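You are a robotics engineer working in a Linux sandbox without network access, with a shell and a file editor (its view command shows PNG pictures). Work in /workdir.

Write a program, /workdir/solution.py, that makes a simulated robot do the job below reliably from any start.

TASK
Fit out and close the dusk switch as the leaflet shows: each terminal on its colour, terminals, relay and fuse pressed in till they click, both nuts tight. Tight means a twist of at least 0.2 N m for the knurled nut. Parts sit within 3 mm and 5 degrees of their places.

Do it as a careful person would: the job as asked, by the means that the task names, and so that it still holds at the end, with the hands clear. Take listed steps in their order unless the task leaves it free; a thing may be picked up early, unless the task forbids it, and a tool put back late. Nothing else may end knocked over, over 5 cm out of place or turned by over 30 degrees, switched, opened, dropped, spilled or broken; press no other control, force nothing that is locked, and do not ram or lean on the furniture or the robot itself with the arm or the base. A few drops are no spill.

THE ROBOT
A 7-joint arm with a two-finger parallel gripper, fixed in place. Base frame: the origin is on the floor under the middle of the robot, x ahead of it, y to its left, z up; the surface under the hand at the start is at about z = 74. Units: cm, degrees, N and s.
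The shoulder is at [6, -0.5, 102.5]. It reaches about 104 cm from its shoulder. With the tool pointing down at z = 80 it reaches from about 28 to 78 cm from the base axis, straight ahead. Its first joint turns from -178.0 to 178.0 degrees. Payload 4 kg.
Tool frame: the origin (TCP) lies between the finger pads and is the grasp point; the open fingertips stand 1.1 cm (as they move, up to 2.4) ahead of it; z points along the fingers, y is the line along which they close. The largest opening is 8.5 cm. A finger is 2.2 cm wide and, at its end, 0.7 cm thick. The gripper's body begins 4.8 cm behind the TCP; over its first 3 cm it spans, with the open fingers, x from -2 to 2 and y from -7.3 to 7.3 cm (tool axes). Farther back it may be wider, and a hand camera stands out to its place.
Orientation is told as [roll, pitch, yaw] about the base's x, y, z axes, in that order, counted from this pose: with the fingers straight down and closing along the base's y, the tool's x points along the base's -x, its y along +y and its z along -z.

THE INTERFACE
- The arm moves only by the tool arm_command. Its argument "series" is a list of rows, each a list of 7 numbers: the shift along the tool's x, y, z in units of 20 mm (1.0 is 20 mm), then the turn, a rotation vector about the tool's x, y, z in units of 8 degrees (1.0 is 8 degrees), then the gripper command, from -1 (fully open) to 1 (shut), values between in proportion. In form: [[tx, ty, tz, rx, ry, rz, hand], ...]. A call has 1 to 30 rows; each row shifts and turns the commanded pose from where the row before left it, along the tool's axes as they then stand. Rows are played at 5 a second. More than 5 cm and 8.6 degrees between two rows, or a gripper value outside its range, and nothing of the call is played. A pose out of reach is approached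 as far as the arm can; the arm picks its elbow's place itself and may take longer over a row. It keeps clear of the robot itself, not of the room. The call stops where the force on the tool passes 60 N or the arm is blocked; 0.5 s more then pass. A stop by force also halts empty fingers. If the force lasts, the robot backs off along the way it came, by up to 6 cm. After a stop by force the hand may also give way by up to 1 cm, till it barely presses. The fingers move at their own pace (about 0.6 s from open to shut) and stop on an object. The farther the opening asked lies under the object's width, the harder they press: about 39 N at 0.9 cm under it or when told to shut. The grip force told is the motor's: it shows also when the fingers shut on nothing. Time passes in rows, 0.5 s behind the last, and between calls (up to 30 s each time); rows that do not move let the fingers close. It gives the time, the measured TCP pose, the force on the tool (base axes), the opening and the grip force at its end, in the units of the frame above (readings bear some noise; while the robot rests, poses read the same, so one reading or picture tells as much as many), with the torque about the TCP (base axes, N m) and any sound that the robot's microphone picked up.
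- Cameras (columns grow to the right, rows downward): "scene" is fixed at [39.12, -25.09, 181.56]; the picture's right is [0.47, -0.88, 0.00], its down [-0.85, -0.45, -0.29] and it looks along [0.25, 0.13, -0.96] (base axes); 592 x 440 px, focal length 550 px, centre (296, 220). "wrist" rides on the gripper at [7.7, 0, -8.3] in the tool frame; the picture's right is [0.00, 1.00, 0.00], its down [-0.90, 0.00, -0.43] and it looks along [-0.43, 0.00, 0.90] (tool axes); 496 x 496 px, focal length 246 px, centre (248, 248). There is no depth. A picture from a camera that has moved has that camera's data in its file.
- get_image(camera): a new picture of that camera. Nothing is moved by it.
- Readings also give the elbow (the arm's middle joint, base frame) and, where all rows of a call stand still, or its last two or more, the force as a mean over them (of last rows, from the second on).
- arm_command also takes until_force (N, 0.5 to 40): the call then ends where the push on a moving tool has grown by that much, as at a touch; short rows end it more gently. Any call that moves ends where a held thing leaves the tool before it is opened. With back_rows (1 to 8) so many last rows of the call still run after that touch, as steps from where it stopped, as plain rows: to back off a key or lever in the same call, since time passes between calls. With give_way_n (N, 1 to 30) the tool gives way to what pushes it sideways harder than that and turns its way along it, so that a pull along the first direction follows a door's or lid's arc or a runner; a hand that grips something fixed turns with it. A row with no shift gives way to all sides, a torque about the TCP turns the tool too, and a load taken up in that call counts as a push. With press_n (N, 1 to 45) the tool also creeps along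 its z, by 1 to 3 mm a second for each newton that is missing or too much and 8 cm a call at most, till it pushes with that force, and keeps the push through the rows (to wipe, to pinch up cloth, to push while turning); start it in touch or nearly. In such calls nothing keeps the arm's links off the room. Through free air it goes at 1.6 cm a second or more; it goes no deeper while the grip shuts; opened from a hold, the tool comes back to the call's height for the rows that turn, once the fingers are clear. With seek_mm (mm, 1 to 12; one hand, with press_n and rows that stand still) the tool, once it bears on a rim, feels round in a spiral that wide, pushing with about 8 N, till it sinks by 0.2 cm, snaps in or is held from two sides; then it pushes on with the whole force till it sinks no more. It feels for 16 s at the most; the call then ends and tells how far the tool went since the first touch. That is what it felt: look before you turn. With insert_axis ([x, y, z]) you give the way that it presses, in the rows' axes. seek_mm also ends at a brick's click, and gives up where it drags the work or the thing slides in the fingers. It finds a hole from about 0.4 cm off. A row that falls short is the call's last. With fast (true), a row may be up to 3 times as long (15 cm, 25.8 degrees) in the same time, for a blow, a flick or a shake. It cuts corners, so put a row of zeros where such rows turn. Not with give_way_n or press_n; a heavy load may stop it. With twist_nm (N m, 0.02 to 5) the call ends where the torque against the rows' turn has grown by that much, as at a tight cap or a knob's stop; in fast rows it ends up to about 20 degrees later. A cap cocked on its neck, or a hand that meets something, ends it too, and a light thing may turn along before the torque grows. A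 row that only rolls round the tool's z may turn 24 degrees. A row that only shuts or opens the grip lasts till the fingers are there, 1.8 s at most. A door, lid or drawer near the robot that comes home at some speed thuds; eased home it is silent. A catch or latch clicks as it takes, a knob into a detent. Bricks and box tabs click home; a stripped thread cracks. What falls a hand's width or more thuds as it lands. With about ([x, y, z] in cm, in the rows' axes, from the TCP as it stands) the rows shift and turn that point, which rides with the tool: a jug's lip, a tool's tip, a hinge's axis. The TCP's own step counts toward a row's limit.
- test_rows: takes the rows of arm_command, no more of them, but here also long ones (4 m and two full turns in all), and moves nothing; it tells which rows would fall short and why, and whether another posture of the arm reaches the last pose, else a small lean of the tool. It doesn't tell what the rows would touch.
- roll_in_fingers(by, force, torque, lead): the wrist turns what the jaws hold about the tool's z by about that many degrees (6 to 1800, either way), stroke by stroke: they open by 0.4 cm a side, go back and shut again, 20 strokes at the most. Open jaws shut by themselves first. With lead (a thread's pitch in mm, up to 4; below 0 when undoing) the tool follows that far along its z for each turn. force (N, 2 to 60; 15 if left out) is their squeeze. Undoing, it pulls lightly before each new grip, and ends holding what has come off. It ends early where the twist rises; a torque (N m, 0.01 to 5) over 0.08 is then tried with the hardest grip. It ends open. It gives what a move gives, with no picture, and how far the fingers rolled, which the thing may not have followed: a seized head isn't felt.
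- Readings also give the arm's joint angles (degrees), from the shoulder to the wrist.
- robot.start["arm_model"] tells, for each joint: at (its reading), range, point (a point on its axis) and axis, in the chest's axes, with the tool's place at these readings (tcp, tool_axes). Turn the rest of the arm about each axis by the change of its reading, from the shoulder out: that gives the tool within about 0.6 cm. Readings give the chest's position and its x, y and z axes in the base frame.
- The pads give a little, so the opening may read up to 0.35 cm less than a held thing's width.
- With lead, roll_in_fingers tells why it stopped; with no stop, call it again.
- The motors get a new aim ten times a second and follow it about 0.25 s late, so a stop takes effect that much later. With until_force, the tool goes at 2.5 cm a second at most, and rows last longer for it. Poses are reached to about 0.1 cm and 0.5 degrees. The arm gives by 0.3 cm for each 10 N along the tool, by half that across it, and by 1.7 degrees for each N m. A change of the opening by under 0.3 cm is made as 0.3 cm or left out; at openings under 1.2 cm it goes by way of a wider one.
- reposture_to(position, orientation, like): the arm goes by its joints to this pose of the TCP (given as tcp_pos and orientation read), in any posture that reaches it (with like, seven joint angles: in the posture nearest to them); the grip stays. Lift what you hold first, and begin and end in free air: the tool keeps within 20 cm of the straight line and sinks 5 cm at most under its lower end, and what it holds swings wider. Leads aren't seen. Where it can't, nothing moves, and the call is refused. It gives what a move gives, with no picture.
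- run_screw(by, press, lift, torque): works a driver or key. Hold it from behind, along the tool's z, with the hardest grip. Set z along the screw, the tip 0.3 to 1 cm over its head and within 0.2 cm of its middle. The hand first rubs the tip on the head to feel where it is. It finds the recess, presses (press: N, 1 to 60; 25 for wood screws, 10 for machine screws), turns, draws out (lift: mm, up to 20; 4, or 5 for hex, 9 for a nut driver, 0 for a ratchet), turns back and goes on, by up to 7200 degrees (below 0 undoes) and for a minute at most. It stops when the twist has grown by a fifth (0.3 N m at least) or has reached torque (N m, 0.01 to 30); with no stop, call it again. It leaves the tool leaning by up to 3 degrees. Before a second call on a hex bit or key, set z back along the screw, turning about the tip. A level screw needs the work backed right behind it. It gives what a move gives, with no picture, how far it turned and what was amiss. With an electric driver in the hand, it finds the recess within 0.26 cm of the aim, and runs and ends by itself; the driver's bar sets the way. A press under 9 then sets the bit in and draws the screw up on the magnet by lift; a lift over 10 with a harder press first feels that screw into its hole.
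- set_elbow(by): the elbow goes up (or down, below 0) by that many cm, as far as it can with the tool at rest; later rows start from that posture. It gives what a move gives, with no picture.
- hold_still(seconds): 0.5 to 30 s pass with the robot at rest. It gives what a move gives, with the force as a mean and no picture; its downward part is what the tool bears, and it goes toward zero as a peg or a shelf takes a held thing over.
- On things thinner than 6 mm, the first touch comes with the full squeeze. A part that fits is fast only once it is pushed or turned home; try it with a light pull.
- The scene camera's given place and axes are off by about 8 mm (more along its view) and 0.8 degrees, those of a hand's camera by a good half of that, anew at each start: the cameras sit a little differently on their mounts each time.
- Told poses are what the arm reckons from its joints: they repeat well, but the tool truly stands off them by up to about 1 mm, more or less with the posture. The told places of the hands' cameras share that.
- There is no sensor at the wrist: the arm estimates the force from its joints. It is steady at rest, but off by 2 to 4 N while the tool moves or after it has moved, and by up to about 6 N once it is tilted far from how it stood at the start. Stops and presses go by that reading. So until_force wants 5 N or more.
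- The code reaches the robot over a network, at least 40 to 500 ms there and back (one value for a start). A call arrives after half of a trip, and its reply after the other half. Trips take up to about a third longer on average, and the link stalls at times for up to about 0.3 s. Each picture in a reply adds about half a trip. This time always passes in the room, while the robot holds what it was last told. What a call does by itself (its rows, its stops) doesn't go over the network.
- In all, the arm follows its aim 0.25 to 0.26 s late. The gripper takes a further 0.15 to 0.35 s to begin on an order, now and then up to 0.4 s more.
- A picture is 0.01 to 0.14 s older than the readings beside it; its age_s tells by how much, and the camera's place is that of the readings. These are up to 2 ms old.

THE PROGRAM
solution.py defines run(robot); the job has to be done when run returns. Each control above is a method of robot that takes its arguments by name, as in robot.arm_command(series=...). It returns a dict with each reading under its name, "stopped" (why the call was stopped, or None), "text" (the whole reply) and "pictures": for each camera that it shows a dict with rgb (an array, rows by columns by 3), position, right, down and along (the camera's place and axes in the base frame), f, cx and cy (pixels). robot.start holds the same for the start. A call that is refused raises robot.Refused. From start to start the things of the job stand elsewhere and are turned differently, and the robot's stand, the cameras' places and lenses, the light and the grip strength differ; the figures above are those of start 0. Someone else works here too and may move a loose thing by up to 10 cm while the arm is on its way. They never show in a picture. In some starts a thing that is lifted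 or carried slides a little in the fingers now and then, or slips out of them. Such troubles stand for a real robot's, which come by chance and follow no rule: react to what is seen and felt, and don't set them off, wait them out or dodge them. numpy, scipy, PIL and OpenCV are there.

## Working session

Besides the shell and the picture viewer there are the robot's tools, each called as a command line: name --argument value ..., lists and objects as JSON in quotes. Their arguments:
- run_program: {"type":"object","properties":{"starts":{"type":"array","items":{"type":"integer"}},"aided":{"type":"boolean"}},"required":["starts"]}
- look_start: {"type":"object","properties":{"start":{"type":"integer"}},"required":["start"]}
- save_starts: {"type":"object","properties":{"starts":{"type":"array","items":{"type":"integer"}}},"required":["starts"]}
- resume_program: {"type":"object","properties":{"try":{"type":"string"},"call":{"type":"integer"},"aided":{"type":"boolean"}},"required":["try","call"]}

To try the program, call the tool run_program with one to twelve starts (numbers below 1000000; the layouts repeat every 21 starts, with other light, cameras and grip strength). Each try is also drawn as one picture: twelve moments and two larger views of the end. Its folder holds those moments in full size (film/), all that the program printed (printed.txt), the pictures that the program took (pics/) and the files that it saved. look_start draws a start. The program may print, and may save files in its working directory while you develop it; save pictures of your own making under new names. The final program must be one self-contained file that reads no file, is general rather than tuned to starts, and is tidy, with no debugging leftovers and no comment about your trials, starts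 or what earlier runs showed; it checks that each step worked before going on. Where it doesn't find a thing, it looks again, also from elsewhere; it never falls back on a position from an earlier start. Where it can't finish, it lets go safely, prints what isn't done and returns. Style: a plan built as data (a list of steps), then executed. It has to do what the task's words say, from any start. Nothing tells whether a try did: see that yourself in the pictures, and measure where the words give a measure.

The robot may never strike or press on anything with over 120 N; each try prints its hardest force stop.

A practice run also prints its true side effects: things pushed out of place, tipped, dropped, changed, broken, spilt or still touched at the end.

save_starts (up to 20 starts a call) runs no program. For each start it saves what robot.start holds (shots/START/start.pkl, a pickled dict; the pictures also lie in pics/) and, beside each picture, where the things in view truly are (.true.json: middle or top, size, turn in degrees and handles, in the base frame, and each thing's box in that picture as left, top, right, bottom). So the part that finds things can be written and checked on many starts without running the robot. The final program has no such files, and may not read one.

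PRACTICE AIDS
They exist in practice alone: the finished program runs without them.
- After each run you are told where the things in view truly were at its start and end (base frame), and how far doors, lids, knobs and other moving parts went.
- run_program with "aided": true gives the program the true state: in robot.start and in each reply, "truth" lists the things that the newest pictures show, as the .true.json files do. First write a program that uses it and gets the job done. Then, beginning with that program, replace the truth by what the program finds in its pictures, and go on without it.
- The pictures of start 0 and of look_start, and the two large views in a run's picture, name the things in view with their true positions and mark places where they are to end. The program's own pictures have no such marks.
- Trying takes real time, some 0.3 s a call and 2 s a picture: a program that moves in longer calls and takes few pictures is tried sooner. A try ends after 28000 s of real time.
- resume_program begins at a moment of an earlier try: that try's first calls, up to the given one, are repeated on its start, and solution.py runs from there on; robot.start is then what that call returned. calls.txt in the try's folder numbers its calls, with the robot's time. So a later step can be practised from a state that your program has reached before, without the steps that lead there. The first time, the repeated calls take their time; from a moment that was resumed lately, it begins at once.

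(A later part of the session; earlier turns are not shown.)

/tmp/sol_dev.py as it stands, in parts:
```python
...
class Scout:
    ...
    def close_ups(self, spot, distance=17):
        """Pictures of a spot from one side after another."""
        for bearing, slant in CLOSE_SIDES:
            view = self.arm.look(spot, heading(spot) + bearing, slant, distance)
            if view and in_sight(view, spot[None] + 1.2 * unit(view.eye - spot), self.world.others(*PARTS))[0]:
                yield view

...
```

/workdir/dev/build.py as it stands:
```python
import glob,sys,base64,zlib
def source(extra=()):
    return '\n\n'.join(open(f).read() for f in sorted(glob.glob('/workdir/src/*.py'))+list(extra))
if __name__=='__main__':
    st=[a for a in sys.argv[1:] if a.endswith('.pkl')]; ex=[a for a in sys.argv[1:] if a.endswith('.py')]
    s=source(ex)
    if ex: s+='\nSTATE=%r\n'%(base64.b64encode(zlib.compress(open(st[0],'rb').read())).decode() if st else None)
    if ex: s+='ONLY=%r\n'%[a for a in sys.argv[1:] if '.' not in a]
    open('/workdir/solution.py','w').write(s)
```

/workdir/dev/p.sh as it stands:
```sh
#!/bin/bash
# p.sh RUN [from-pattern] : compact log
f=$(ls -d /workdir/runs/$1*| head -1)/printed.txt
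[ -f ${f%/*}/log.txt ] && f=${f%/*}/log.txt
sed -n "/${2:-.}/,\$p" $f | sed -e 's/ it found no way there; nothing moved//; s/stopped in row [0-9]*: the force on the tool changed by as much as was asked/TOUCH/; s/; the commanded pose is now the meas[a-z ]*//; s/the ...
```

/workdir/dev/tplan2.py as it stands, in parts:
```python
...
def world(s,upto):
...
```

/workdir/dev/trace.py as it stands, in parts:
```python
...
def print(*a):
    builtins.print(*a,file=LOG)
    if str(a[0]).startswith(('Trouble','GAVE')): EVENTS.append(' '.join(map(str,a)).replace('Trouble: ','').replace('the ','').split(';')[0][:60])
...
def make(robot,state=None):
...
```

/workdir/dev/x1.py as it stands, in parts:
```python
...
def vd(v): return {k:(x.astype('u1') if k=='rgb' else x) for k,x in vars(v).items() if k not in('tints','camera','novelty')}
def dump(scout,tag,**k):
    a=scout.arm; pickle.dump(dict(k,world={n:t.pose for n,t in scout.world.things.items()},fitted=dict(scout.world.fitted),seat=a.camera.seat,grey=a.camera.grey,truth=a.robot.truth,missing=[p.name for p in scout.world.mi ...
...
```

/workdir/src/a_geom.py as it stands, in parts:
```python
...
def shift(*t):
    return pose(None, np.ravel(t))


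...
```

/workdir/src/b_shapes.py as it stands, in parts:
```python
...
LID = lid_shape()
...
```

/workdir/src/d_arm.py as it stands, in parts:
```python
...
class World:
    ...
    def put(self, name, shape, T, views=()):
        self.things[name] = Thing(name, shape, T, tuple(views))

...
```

run_program --starts '[97,98,99,100,101,102,103,104,105,106]' --aided true

```text
start 97: the program ran to its end; ended at 2388 s after 878 calls; force stops 1, the hardest at 60 N; side effects: none; picture: runs/036_start97/film.png
truly, at the start (base frame, cm): dusk switch case middle [63.3, 0.2, 78.0], turned 42.0 degrees; slide-in grommet middle [69.5, -17.1, 75.9], turned -36.0 degrees; slide-in grommet middle [61.0, -20.5, 75.9], turned -149.0 degrees; sensor lid middle [62.9, -32.2, 77.6], turned -179.0 degrees; rail terminal middle [52.9, 14.4, 75.3], turned -92.0 degrees; rail terminal middle [74.7, 30.5, 75.5], turned -21.0 degrees; rail terminal middle [49.2, 15.8, 75.5], turned -102.0 degrees; plug-in relay middle [65.9, 25.5, 76.0], turned 20.0 degrees; plug-in fuse middle [73.8, 20.5, 75.3], turned 83.0 degrees; knurled nut middle [50.0, -31.7, 75.6], turned -23.0 degrees; knurled nut middle [49.7, -21.4, 75.6], turned 163.0 degrees; electrics board middle [61.1, 25.8, 75.0], turned -92.0 degrees
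truly, at the end (base frame, cm): dusk switch case middle [63.2, 0.1, 78.0], turned 42.0 degrees; slide-in grommet middle [69.5, -17.1, 75.9], turned -36.0 degrees; slide-in grommet middle [61.0, -20.5, 75.9], turned -149.0 degrees; sensor lid middle [62.9, -32.2, 77.6], turned -179.0 degrees; rail terminal middle [52.9, 14.4, 75.3], turned -92.0 degrees; rail terminal middle [57.9, -1.3, 76.7], turned 140.0 degrees; rail terminal middle [49.2, 15.8, 75.5], turned -102.0 degrees; plug-in relay middle [65.9, 25.5, 76.0], turned 20.0 degrees; plug-in fuse middle [73.8, 20.5, 75.3], turned 83.0 degrees; knurled nut middle [50.0, -31.7, 75.6], turned -23.0 degrees; knurled nut middle [49.7, -21.4, 75.6], turned 163.0 degrees; electrics board middle [61.1, 25.8, 75.0], turned -92.0 degrees; closing board middle [61.7, -27.5, 74.4], turned -88.0 degrees
fitted 0 calls 878 clock 2387.5 cpu 201 MB 422
DROP black terminal | black terminal isn't held as it should be | black terminal isn't held as it should be | black terminal isn't held as it should be | drag | black terminal isn't held as it should be | black terminal isn't held as it should be | black terminal isn't held as it should be | drag | black terminal isn't held as it should be | black terminal isn't held as it should be | GAVE UP black terminal

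start 98: the program ran to its end; ended at 5942 s after 2658 calls; force stops 0; side effects: ds nut1 on the floor; picture: runs/036_start98/film.png
truly, at the start (base frame, cm): dusk switch case middle [66.2, -16.6, 78.0], turned -11.0 degrees; slide-in grommet middle [50.6, -35.9, 75.9], turned 119.0 degrees; slide-in grommet middle [70.5, -30.7, 75.2], turned -170.0 degrees; sensor lid middle [70.2, -53.2, 77.6], turned -51.0 degrees; rail terminal middle [59.7, -3.8, 75.5], turned -108.0 degrees; rail terminal middle [74.6, 4.4, 75.5], turned 166.0 degrees; rail terminal middle [73.0, 15.9, 75.5], turned 78.0 degrees; plug-in relay middle [65.7, -2.3, 76.0], turned 130.0 degrees; plug-in fuse middle [62.5, 7.1, 75.3], turned -140.0 degrees; knurled nut middle [77.1, -38.2, 75.6], turned -133.0 degrees; knurled nut middle [49.1, -44.0, 75.1], turned 71.0 degrees; electrics board middle [64.0, 6.1, 75.0], turned -90.0 degrees
truly, at the end (base frame, cm): dusk switch case middle [66.2, -16.6, 78.0], turned -11.0 degrees; slide-in grommet middle [59.6, -15.3, 77.0], turned 168.0 degrees; sensor lid middle [66.3, -16.6, 80.7], turned -11.0 degrees; knurled nut middle [77.1, -38.2, 75.6], turned -133.0 degrees; electrics board middle [63.9, 6.1, 75.0], turned -90.0 degrees
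fitted 8 calls 2658 clock 5941.9 cpu 243 MB 383
DROP yellow terminal | DROP relay | DROP fuse | drag | DROP first nut | first nut isn't where it was | first nut isn't where it was | first nut isn't where it was | first nut isn't where it was | first nut isn't where it was | first nut isn't where it was | first nut isn't where it was | first nut isn't where it was | GAVE UP first nut

start 99: the program ran to its end; ended at 3196 s after 1444 calls; force stops 0; side effects: none; picture: runs/036_start99/film.png
truly, at the start (base frame, cm): dusk switch case middle [67.9, -5.9, 78.0], turned -22.0 degrees; slide-in grommet middle [49.7, -37.3, 75.9], turned 165.0 degrees; slide-in grommet middle [50.5, -22.1, 75.0], turned 90.0 degrees; sensor lid middle [69.9, -43.8, 77.6], turned 140.0 degrees; rail terminal middle [77.6, 9.8, 75.5], turned 12.0 degrees; rail terminal middle [62.8, 28.1, 75.1], turned 102.0 degrees; rail terminal middle [52.7, 5.7, 75.5], turned -74.0 degrees; plug-in relay middle [58.3, 6.4, 76.0], turned 170.0 degrees; plug-in fuse middle [77.0, 14.6, 75.3], turned -58.0 degrees; knurled nut middle [74.0, -26.4, 75.6], turned -47.0 degrees; knurled nut middle [58.7, -25.5, 75.6], turned 148.0 degrees; electrics board middle [64.0, 16.0, 75.0], turned -90.0 degrees
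truly, at the end (base frame, cm): dusk switch case middle [67.9, -5.9, 78.0], turned -22.0 degrees; slide-in grommet middle [61.6, -3.3, 77.0], turned 157.0 degrees; sensor lid middle [67.9, -5.9, 80.7], turned -23.0 degrees; knurled nut middle [65.7, -11.1, 81.5], turned -57.0 degrees; knurled nut middle [70.0, -0.7, 81.5], turned 101.0 degrees; closing board middle [62.3, -35.2, 74.4], turned -94.0 degrees; electrics board middle [63.9, 16.1, 75.0], turned -90.0 degrees
fitted 10 calls 1444 clock 3195.8 cpu 154 MB 356
DROP relay | DROP second grommet | DROP lid | DROP second nut

start 100: the program ran to its end; ended at 8227 s after 3121 calls; force stops 0; side effects: none; picture: runs/036_start100/film.png
truly, at the start (base frame, cm): dusk switch case middle [61.5, -13.6, 78.0], turned -94.0 degrees; slide-in grommet middle [54.9, -52.2, 75.2], turned -4.0 degrees; slide-in grommet middle [43.0, -31.0, 74.6], turned 136.0 degrees; sensor lid middle [61.6, -32.8, 77.6], turned 165.0 degrees; rail terminal middle [63.3, 2.3, 75.4], turned -85.0 degrees; rail terminal middle [45.0, 9.2, 75.5], turned -37.0 degrees; rail terminal middle [70.3, 7.3, 75.5], turned -5.0 degrees; plug-in relay middle [57.5, 19.0, 76.0], turned 135.0 degrees; plug-in fuse middle [58.0, 8.1, 75.3], turned -60.0 degrees; knurled nut middle [67.4, -47.9, 75.6], turned -11.0 degrees; knurled nut middle [46.8, -47.6, 75.6], turned 89.0 degrees; closing board middle [59.0, -39.0, 74.4], turned -90.0 degrees; dusk switch leaflet middle [86.3, -14.1, 87.3], turned -90.0 degrees
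truly, at the end (base frame, cm): dusk switch case middle [61.5, -13.6, 78.0], turned -94.0 degrees; sensor lid middle [61.4, -13.6, 80.7], turned 86.0 degrees; knurled nut middle [75.5, -3.8, 75.3], turned 158.0 degrees; knurled nut middle [46.8, -47.6, 75.6], turned 89.0 degrees; closing board middle [59.0, -39.0, 74.4], turned -90.0 degrees; electrics board middle [56.6, 13.1, 75.0], turned -85.0 degrees
fitted 8 calls 3121 clock 8226.9 cpu 1405 MB 343
DROP red terminal | DROP fuse | drag | DROP lid | DROP first nut | first nut isn't where it was | first nut isn't where it was | first nut isn't where it was | first nut isn't where it was | first nut isn't where it was | first nut isn't where it was | first nut isn't where it was | first nut isn't where it was | GAVE UP first nut

start 101: the program ran to its end; ended at 4192 s after 1856 calls; force stops 0; side effects: none; picture: runs/036_start101/film.png
truly, at the start (base frame, cm): dusk switch case middle [55.6, -7.5, 78.0], turned 25.0 degrees; slide-in grommet middle [43.2, -36.3, 74.6], turned -99.0 degrees; slide-in grommet middle [52.8, -23.3, 75.9], turned -114.0 degrees; sensor lid middle [63.9, -31.7, 77.6], turned 77.0 degrees; rail terminal middle [55.6, 27.6, 75.5], turned 107.0 degrees; rail terminal middle [58.7, 13.4, 75.5], turned 22.0 degrees; rail terminal middle [62.2, 27.5, 75.5], turned -147.0 degrees; plug-in relay middle [68.6, 25.8, 76.0], turned 104.0 degrees; plug-in fuse middle [67.4, 10.7, 75.3], turned 168.0 degrees; knurled nut middle [65.5, -44.4, 75.6], turned 8.0 degrees; knurled nut middle [49.0, -30.2, 75.6], turned -148.0 degrees; electrics board middle [58.6, 18.4, 75.0], turned -84.0 degrees; dusk switch leaflet middle [86.0, -7.6, 87.3], turned -90.0 degrees
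truly, at the end (base frame, cm): dusk switch case middle [55.6, -7.5, 78.0], turned 25.0 degrees; slide-in grommet middle [49.4, -10.4, 77.0], turned -155.0 degrees; sensor lid middle [55.6, -7.5, 80.7], turned -155.0 degrees; knurled nut middle [53.2, -2.4, 81.5], turned 40.0 degrees; knurled nut middle [57.9, -12.6, 81.5], turned -155.0 degrees; closing board middle [59.0, -34.0, 74.4], turned -90.0 degrees
fitted 10 calls 1856 clock 4192.2 cpu 191 MB 372
DROP black terminal | DROP fuse | DROP lid | DROP first nut | first nut isn't held as it should be | DROP second nut

start 102: the program ran to its end; ended at 5626 s after 2576 calls; force stops 0; side effects: none; picture: runs/036_start102/film.png
truly, at the start (base frame, cm): dusk switch case middle [57.6, -4.7, 78.0], turned 7.0 degrees; slide-in grommet middle [45.1, -28.3, 75.9], turned 141.0 degrees; slide-in grommet middle [70.3, -25.6, 75.9], turned 99.0 degrees; sensor lid middle [66.7, -36.4, 77.6], turned -97.0 degrees; rail terminal middle [68.3, 20.1, 75.5], turned -8.0 degrees; rail terminal middle [55.9, 16.8, 75.5], turned 141.0 degrees; rail terminal middle [55.4, 24.5, 75.5], turned 131.0 degrees; plug-in relay middle [59.8, 31.8, 76.0], turned 37.0 degrees; plug-in fuse middle [64.3, 20.3, 75.3], turned 22.0 degrees; knurled nut middle [57.3, -21.7, 75.6], turned -44.0 degrees; knurled nut middle [63.0, -17.5, 75.1], turned 20.0 degrees; closing board middle [59.0, -29.7, 74.4], turned -87.0 degrees; electrics board middle [56.8, 21.3, 75.0], turned -107.0 degrees
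truly, at the end (base frame, cm): dusk switch case middle [59.0, -12.5, 78.5], turned 4.0 degrees; slide-in grommet middle [52.3, -13.2, 77.5], turned 4.0 degrees; sensor lid middle [59.0, -12.3, 81.2], turned 4.0 degrees; knurled nut middle [59.4, -17.9, 82.4], turned 28.0 degrees; knurled nut middle [58.6, -6.7, 81.6], turned -12.0 degrees; closing board middle [59.1, -29.7, 74.4], turned -87.0 degrees
fitted 9 calls 2576 clock 5625.5 cpu 265 MB 375
DROP black terminal | DROP red terminal | arm didn't arrive: held thing left tool | DROP yellow terminal | arm didn't arrive: held thing left tool | fuse isn't held as it should be | arm didn't arrive: held thing left tool | lid isn't held as it should be | DROP second nut | second nut isn't in its place | second nut isn't held as it should be | refind case 0.39 | second nut isn't held as it should be | refind case 0.29 | second nut isn't held as it should be | refind case 0.24 | second nut isn't held as it should be | refind case 0.25 | second nut isn't held as it should be | refind case 0.23

start 103: the program ran to its end; ended at 4673 s after 2017 calls; force stops 0; side effects: none; picture: runs/036_start103/film.png
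truly, at the start (base frame, cm): dusk switch case middle [59.2, -32.4, 78.0], turned -105.0 degrees; slide-in grommet middle [60.4, -53.6, 75.9], turned 82.0 degrees; slide-in grommet middle [49.4, -51.1, 75.9], turned -50.0 degrees; sensor lid middle [67.2, -67.1, 77.6], turned 69.0 degrees; rail terminal middle [72.5, -4.4, 75.5], turned -178.0 degrees; rail terminal middle [65.4, -9.8, 75.5], turned -166.0 degrees; rail terminal middle [49.6, -19.1, 74.6], turned -37.0 degrees; plug-in relay middle [65.2, -1.7, 76.0], turned 148.0 degrees; plug-in fuse middle [76.2, 0.2, 75.3], turned 168.0 degrees; knurled nut middle [73.9, -48.2, 75.6], turned -2.0 degrees; knurled nut middle [57.9, -48.1, 75.6], turned 34.0 degrees; electrics board middle [63.5, -8.2, 75.0], turned -97.0 degrees
truly, at the end (base frame, cm): dusk switch case middle [59.2, -32.4, 78.0], turned -105.0 degrees; slide-in grommet middle [57.5, -38.9, 77.0], turned -106.0 degrees; sensor lid middle [57.0, -25.6, 80.3], turned 63.0 degrees; plug-in relay middle [59.9, -35.7, 77.7], turned -105.0 degrees; plug-in fuse middle [56.3, -34.7, 77.4], turned -105.0 degrees; knurled nut middle [73.9, -48.2, 75.6], turned -2.0 degrees; knurled nut middle [57.9, -48.1, 75.6], turned 34.0 degrees; electrics board middle [63.5, -8.2, 75.0], turned -97.0 degrees
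fitted 7 calls 2017 clock 4673.3 cpu 699 MB 331
DROP fuse | DROP lid | lid isn't where it was | lid isn't where it was | lid isn't where it was | lid isn't where it was | lid isn't where it was | lid isn't where it was | lid isn't where it was | lid isn't where it was | GAVE UP lid

start 104: the program ran to its end; ended at 3085 s after 1348 calls; force stops 0; side effects: none; picture: runs/036_start104/film.png
truly, at the start (base frame, cm): dusk switch case middle [57.1, -14.0, 78.0], turned -116.0 degrees; slide-in grommet middle [62.3, -35.3, 75.9], turned -45.0 degrees; slide-in grommet middle [49.5, -45.4, 75.9], turned -37.0 degrees; sensor lid middle [74.8, -46.4, 77.6], turned 175.0 degrees; rail terminal middle [74.7, 17.7, 75.5], turned 82.0 degrees; rail terminal middle [61.5, 22.3, 75.5], turned 86.0 degrees; rail terminal middle [61.6, 17.6, 75.5], turned -76.0 degrees; plug-in relay middle [53.1, 2.7, 76.0], turned 75.0 degrees; plug-in fuse middle [57.9, 0.9, 75.3], turned -165.0 degrees; knurled nut middle [51.0, -39.9, 75.6], turned -161.0 degrees; knurled nut middle [60.6, -50.5, 75.6], turned -138.0 degrees; electrics board middle [64.0, 11.7, 75.0], turned -86.0 degrees
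truly, at the end (base frame, cm): dusk switch case middle [57.1, -14.0, 78.0], turned -116.0 degrees; slide-in grommet middle [54.2, -20.2, 77.0], turned 65.0 degrees; sensor lid middle [57.1, -14.1, 80.7], turned -116.0 degrees; knurled nut middle [52.1, -11.6, 81.5], turned -167.0 degrees; knurled nut middle [62.2, -16.5, 81.5], turned 113.0 degrees; closing board middle [62.9, -42.1, 74.4], turned -85.0 degrees
fitted 10 calls 1348 clock 3084.4 cpu 119 MB 383
DROP yellow terminal | DROP second grommet

start 105: the program ran to its end; ended at 4150 s after 1765 calls; force stops 0; side effects: none; picture: runs/036_start105/film.png
truly, at the start (base frame, cm): dusk switch case middle [59.5, -12.5, 78.0], turned -118.0 degrees; slide-in grommet middle [62.0, -26.2, 75.2], turned -175.0 degrees; slide-in grommet middle [72.8, -29.3, 75.9], turned -15.0 degrees; sensor lid middle [72.8, -45.7, 77.6], turned 102.0 degrees; rail terminal middle [63.9, 22.9, 75.2], turned 89.0 degrees; rail terminal middle [73.4, 11.9, 75.5], turned -27.0 degrees; rail terminal middle [72.1, 7.4, 75.5], turned 88.0 degrees; plug-in relay middle [64.3, 17.7, 76.0], turned 46.0 degrees; plug-in fuse middle [58.7, 12.3, 76.5], turned -91.0 degrees; knurled nut middle [49.1, -28.7, 75.1], turned -100.0 degrees; knurled nut middle [58.5, -33.9, 75.6], turned 85.0 degrees; closing board middle [64.0, -39.0, 74.4], turned -90.0 degrees; electrics board middle [63.5, 11.1, 75.0], turned -91.0 degrees
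truly, at the end (base frame, cm): dusk switch case middle [59.5, -12.5, 78.0], turned -118.0 degrees; sensor lid middle [59.5, -12.5, 80.7], turned 62.0 degrees; knurled nut middle [64.4, -15.1, 81.5], turned 179.0 degrees; knurled nut middle [54.6, -9.9, 81.5], turned 126.0 degrees; closing board middle [64.0, -39.0, 74.4], turned -90.0 degrees
fitted 10 calls 1765 clock 4150.2 cpu 173 MB 355
DROP red terminal | DROP yellow terminal | DROP fuse | drag | DROP lid | DROP second nut

start 106: the program ran to its end; ended at 4685 s after 2055 calls; force stops 0; side effects: none; picture: runs/036_start106/film.png
truly, at the start (base frame, cm): dusk switch case middle [65.9, -2.8, 78.0], turned -158.0 degrees; slide-in grommet middle [59.7, -37.8, 75.9], turned 39.0 degrees; slide-in grommet middle [57.3, -30.8, 75.9], turned 141.0 degrees; sensor lid middle [70.6, -27.7, 77.6], turned -94.0 degrees; rail terminal middle [64.3, 31.6, 75.5], turned 37.0 degrees; rail terminal middle [64.1, 12.8, 75.5], turned 168.0 degrees; rail terminal middle [47.6, 19.0, 74.6], turned 140.0 degrees; plug-in relay middle [48.1, 10.9, 75.5], turned 160.0 degrees; plug-in fuse middle [73.3, 29.8, 75.3], turned -150.0 degrees; knurled nut middle [65.9, -39.7, 75.1], turned 177.0 degrees; knurled nut middle [50.7, -32.4, 75.6], turned 6.0 degrees; closing board middle [63.7, -27.7, 74.4], turned -90.0 degrees
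truly, at the end (base frame, cm): dusk switch case middle [65.9, -2.8, 78.0], turned -158.0 degrees; slide-in grommet middle [59.6, -5.3, 77.0], turned 22.0 degrees; sensor lid middle [65.9, -2.7, 80.7], turned -158.0 degrees; knurled nut middle [63.8, 2.4, 81.5], turned 99.0 degrees; knurled nut middle [68.0, -8.0, 81.5], turned -47.0 degrees; closing board middle [63.7, -27.7, 74.4], turned -90.0 degrees
fitted 10 calls 2055 clock 4684.8 cpu 181 MB 416
DROP black terminal | DROP yellow terminal | arm didn't arrive: held thing left tool | arm didn't arrive: held thing left tool | yellow terminal isn't held as it should be | DROP relay | arm didn't arrive: held thing left tool | DROP lid | DROP first nut
```

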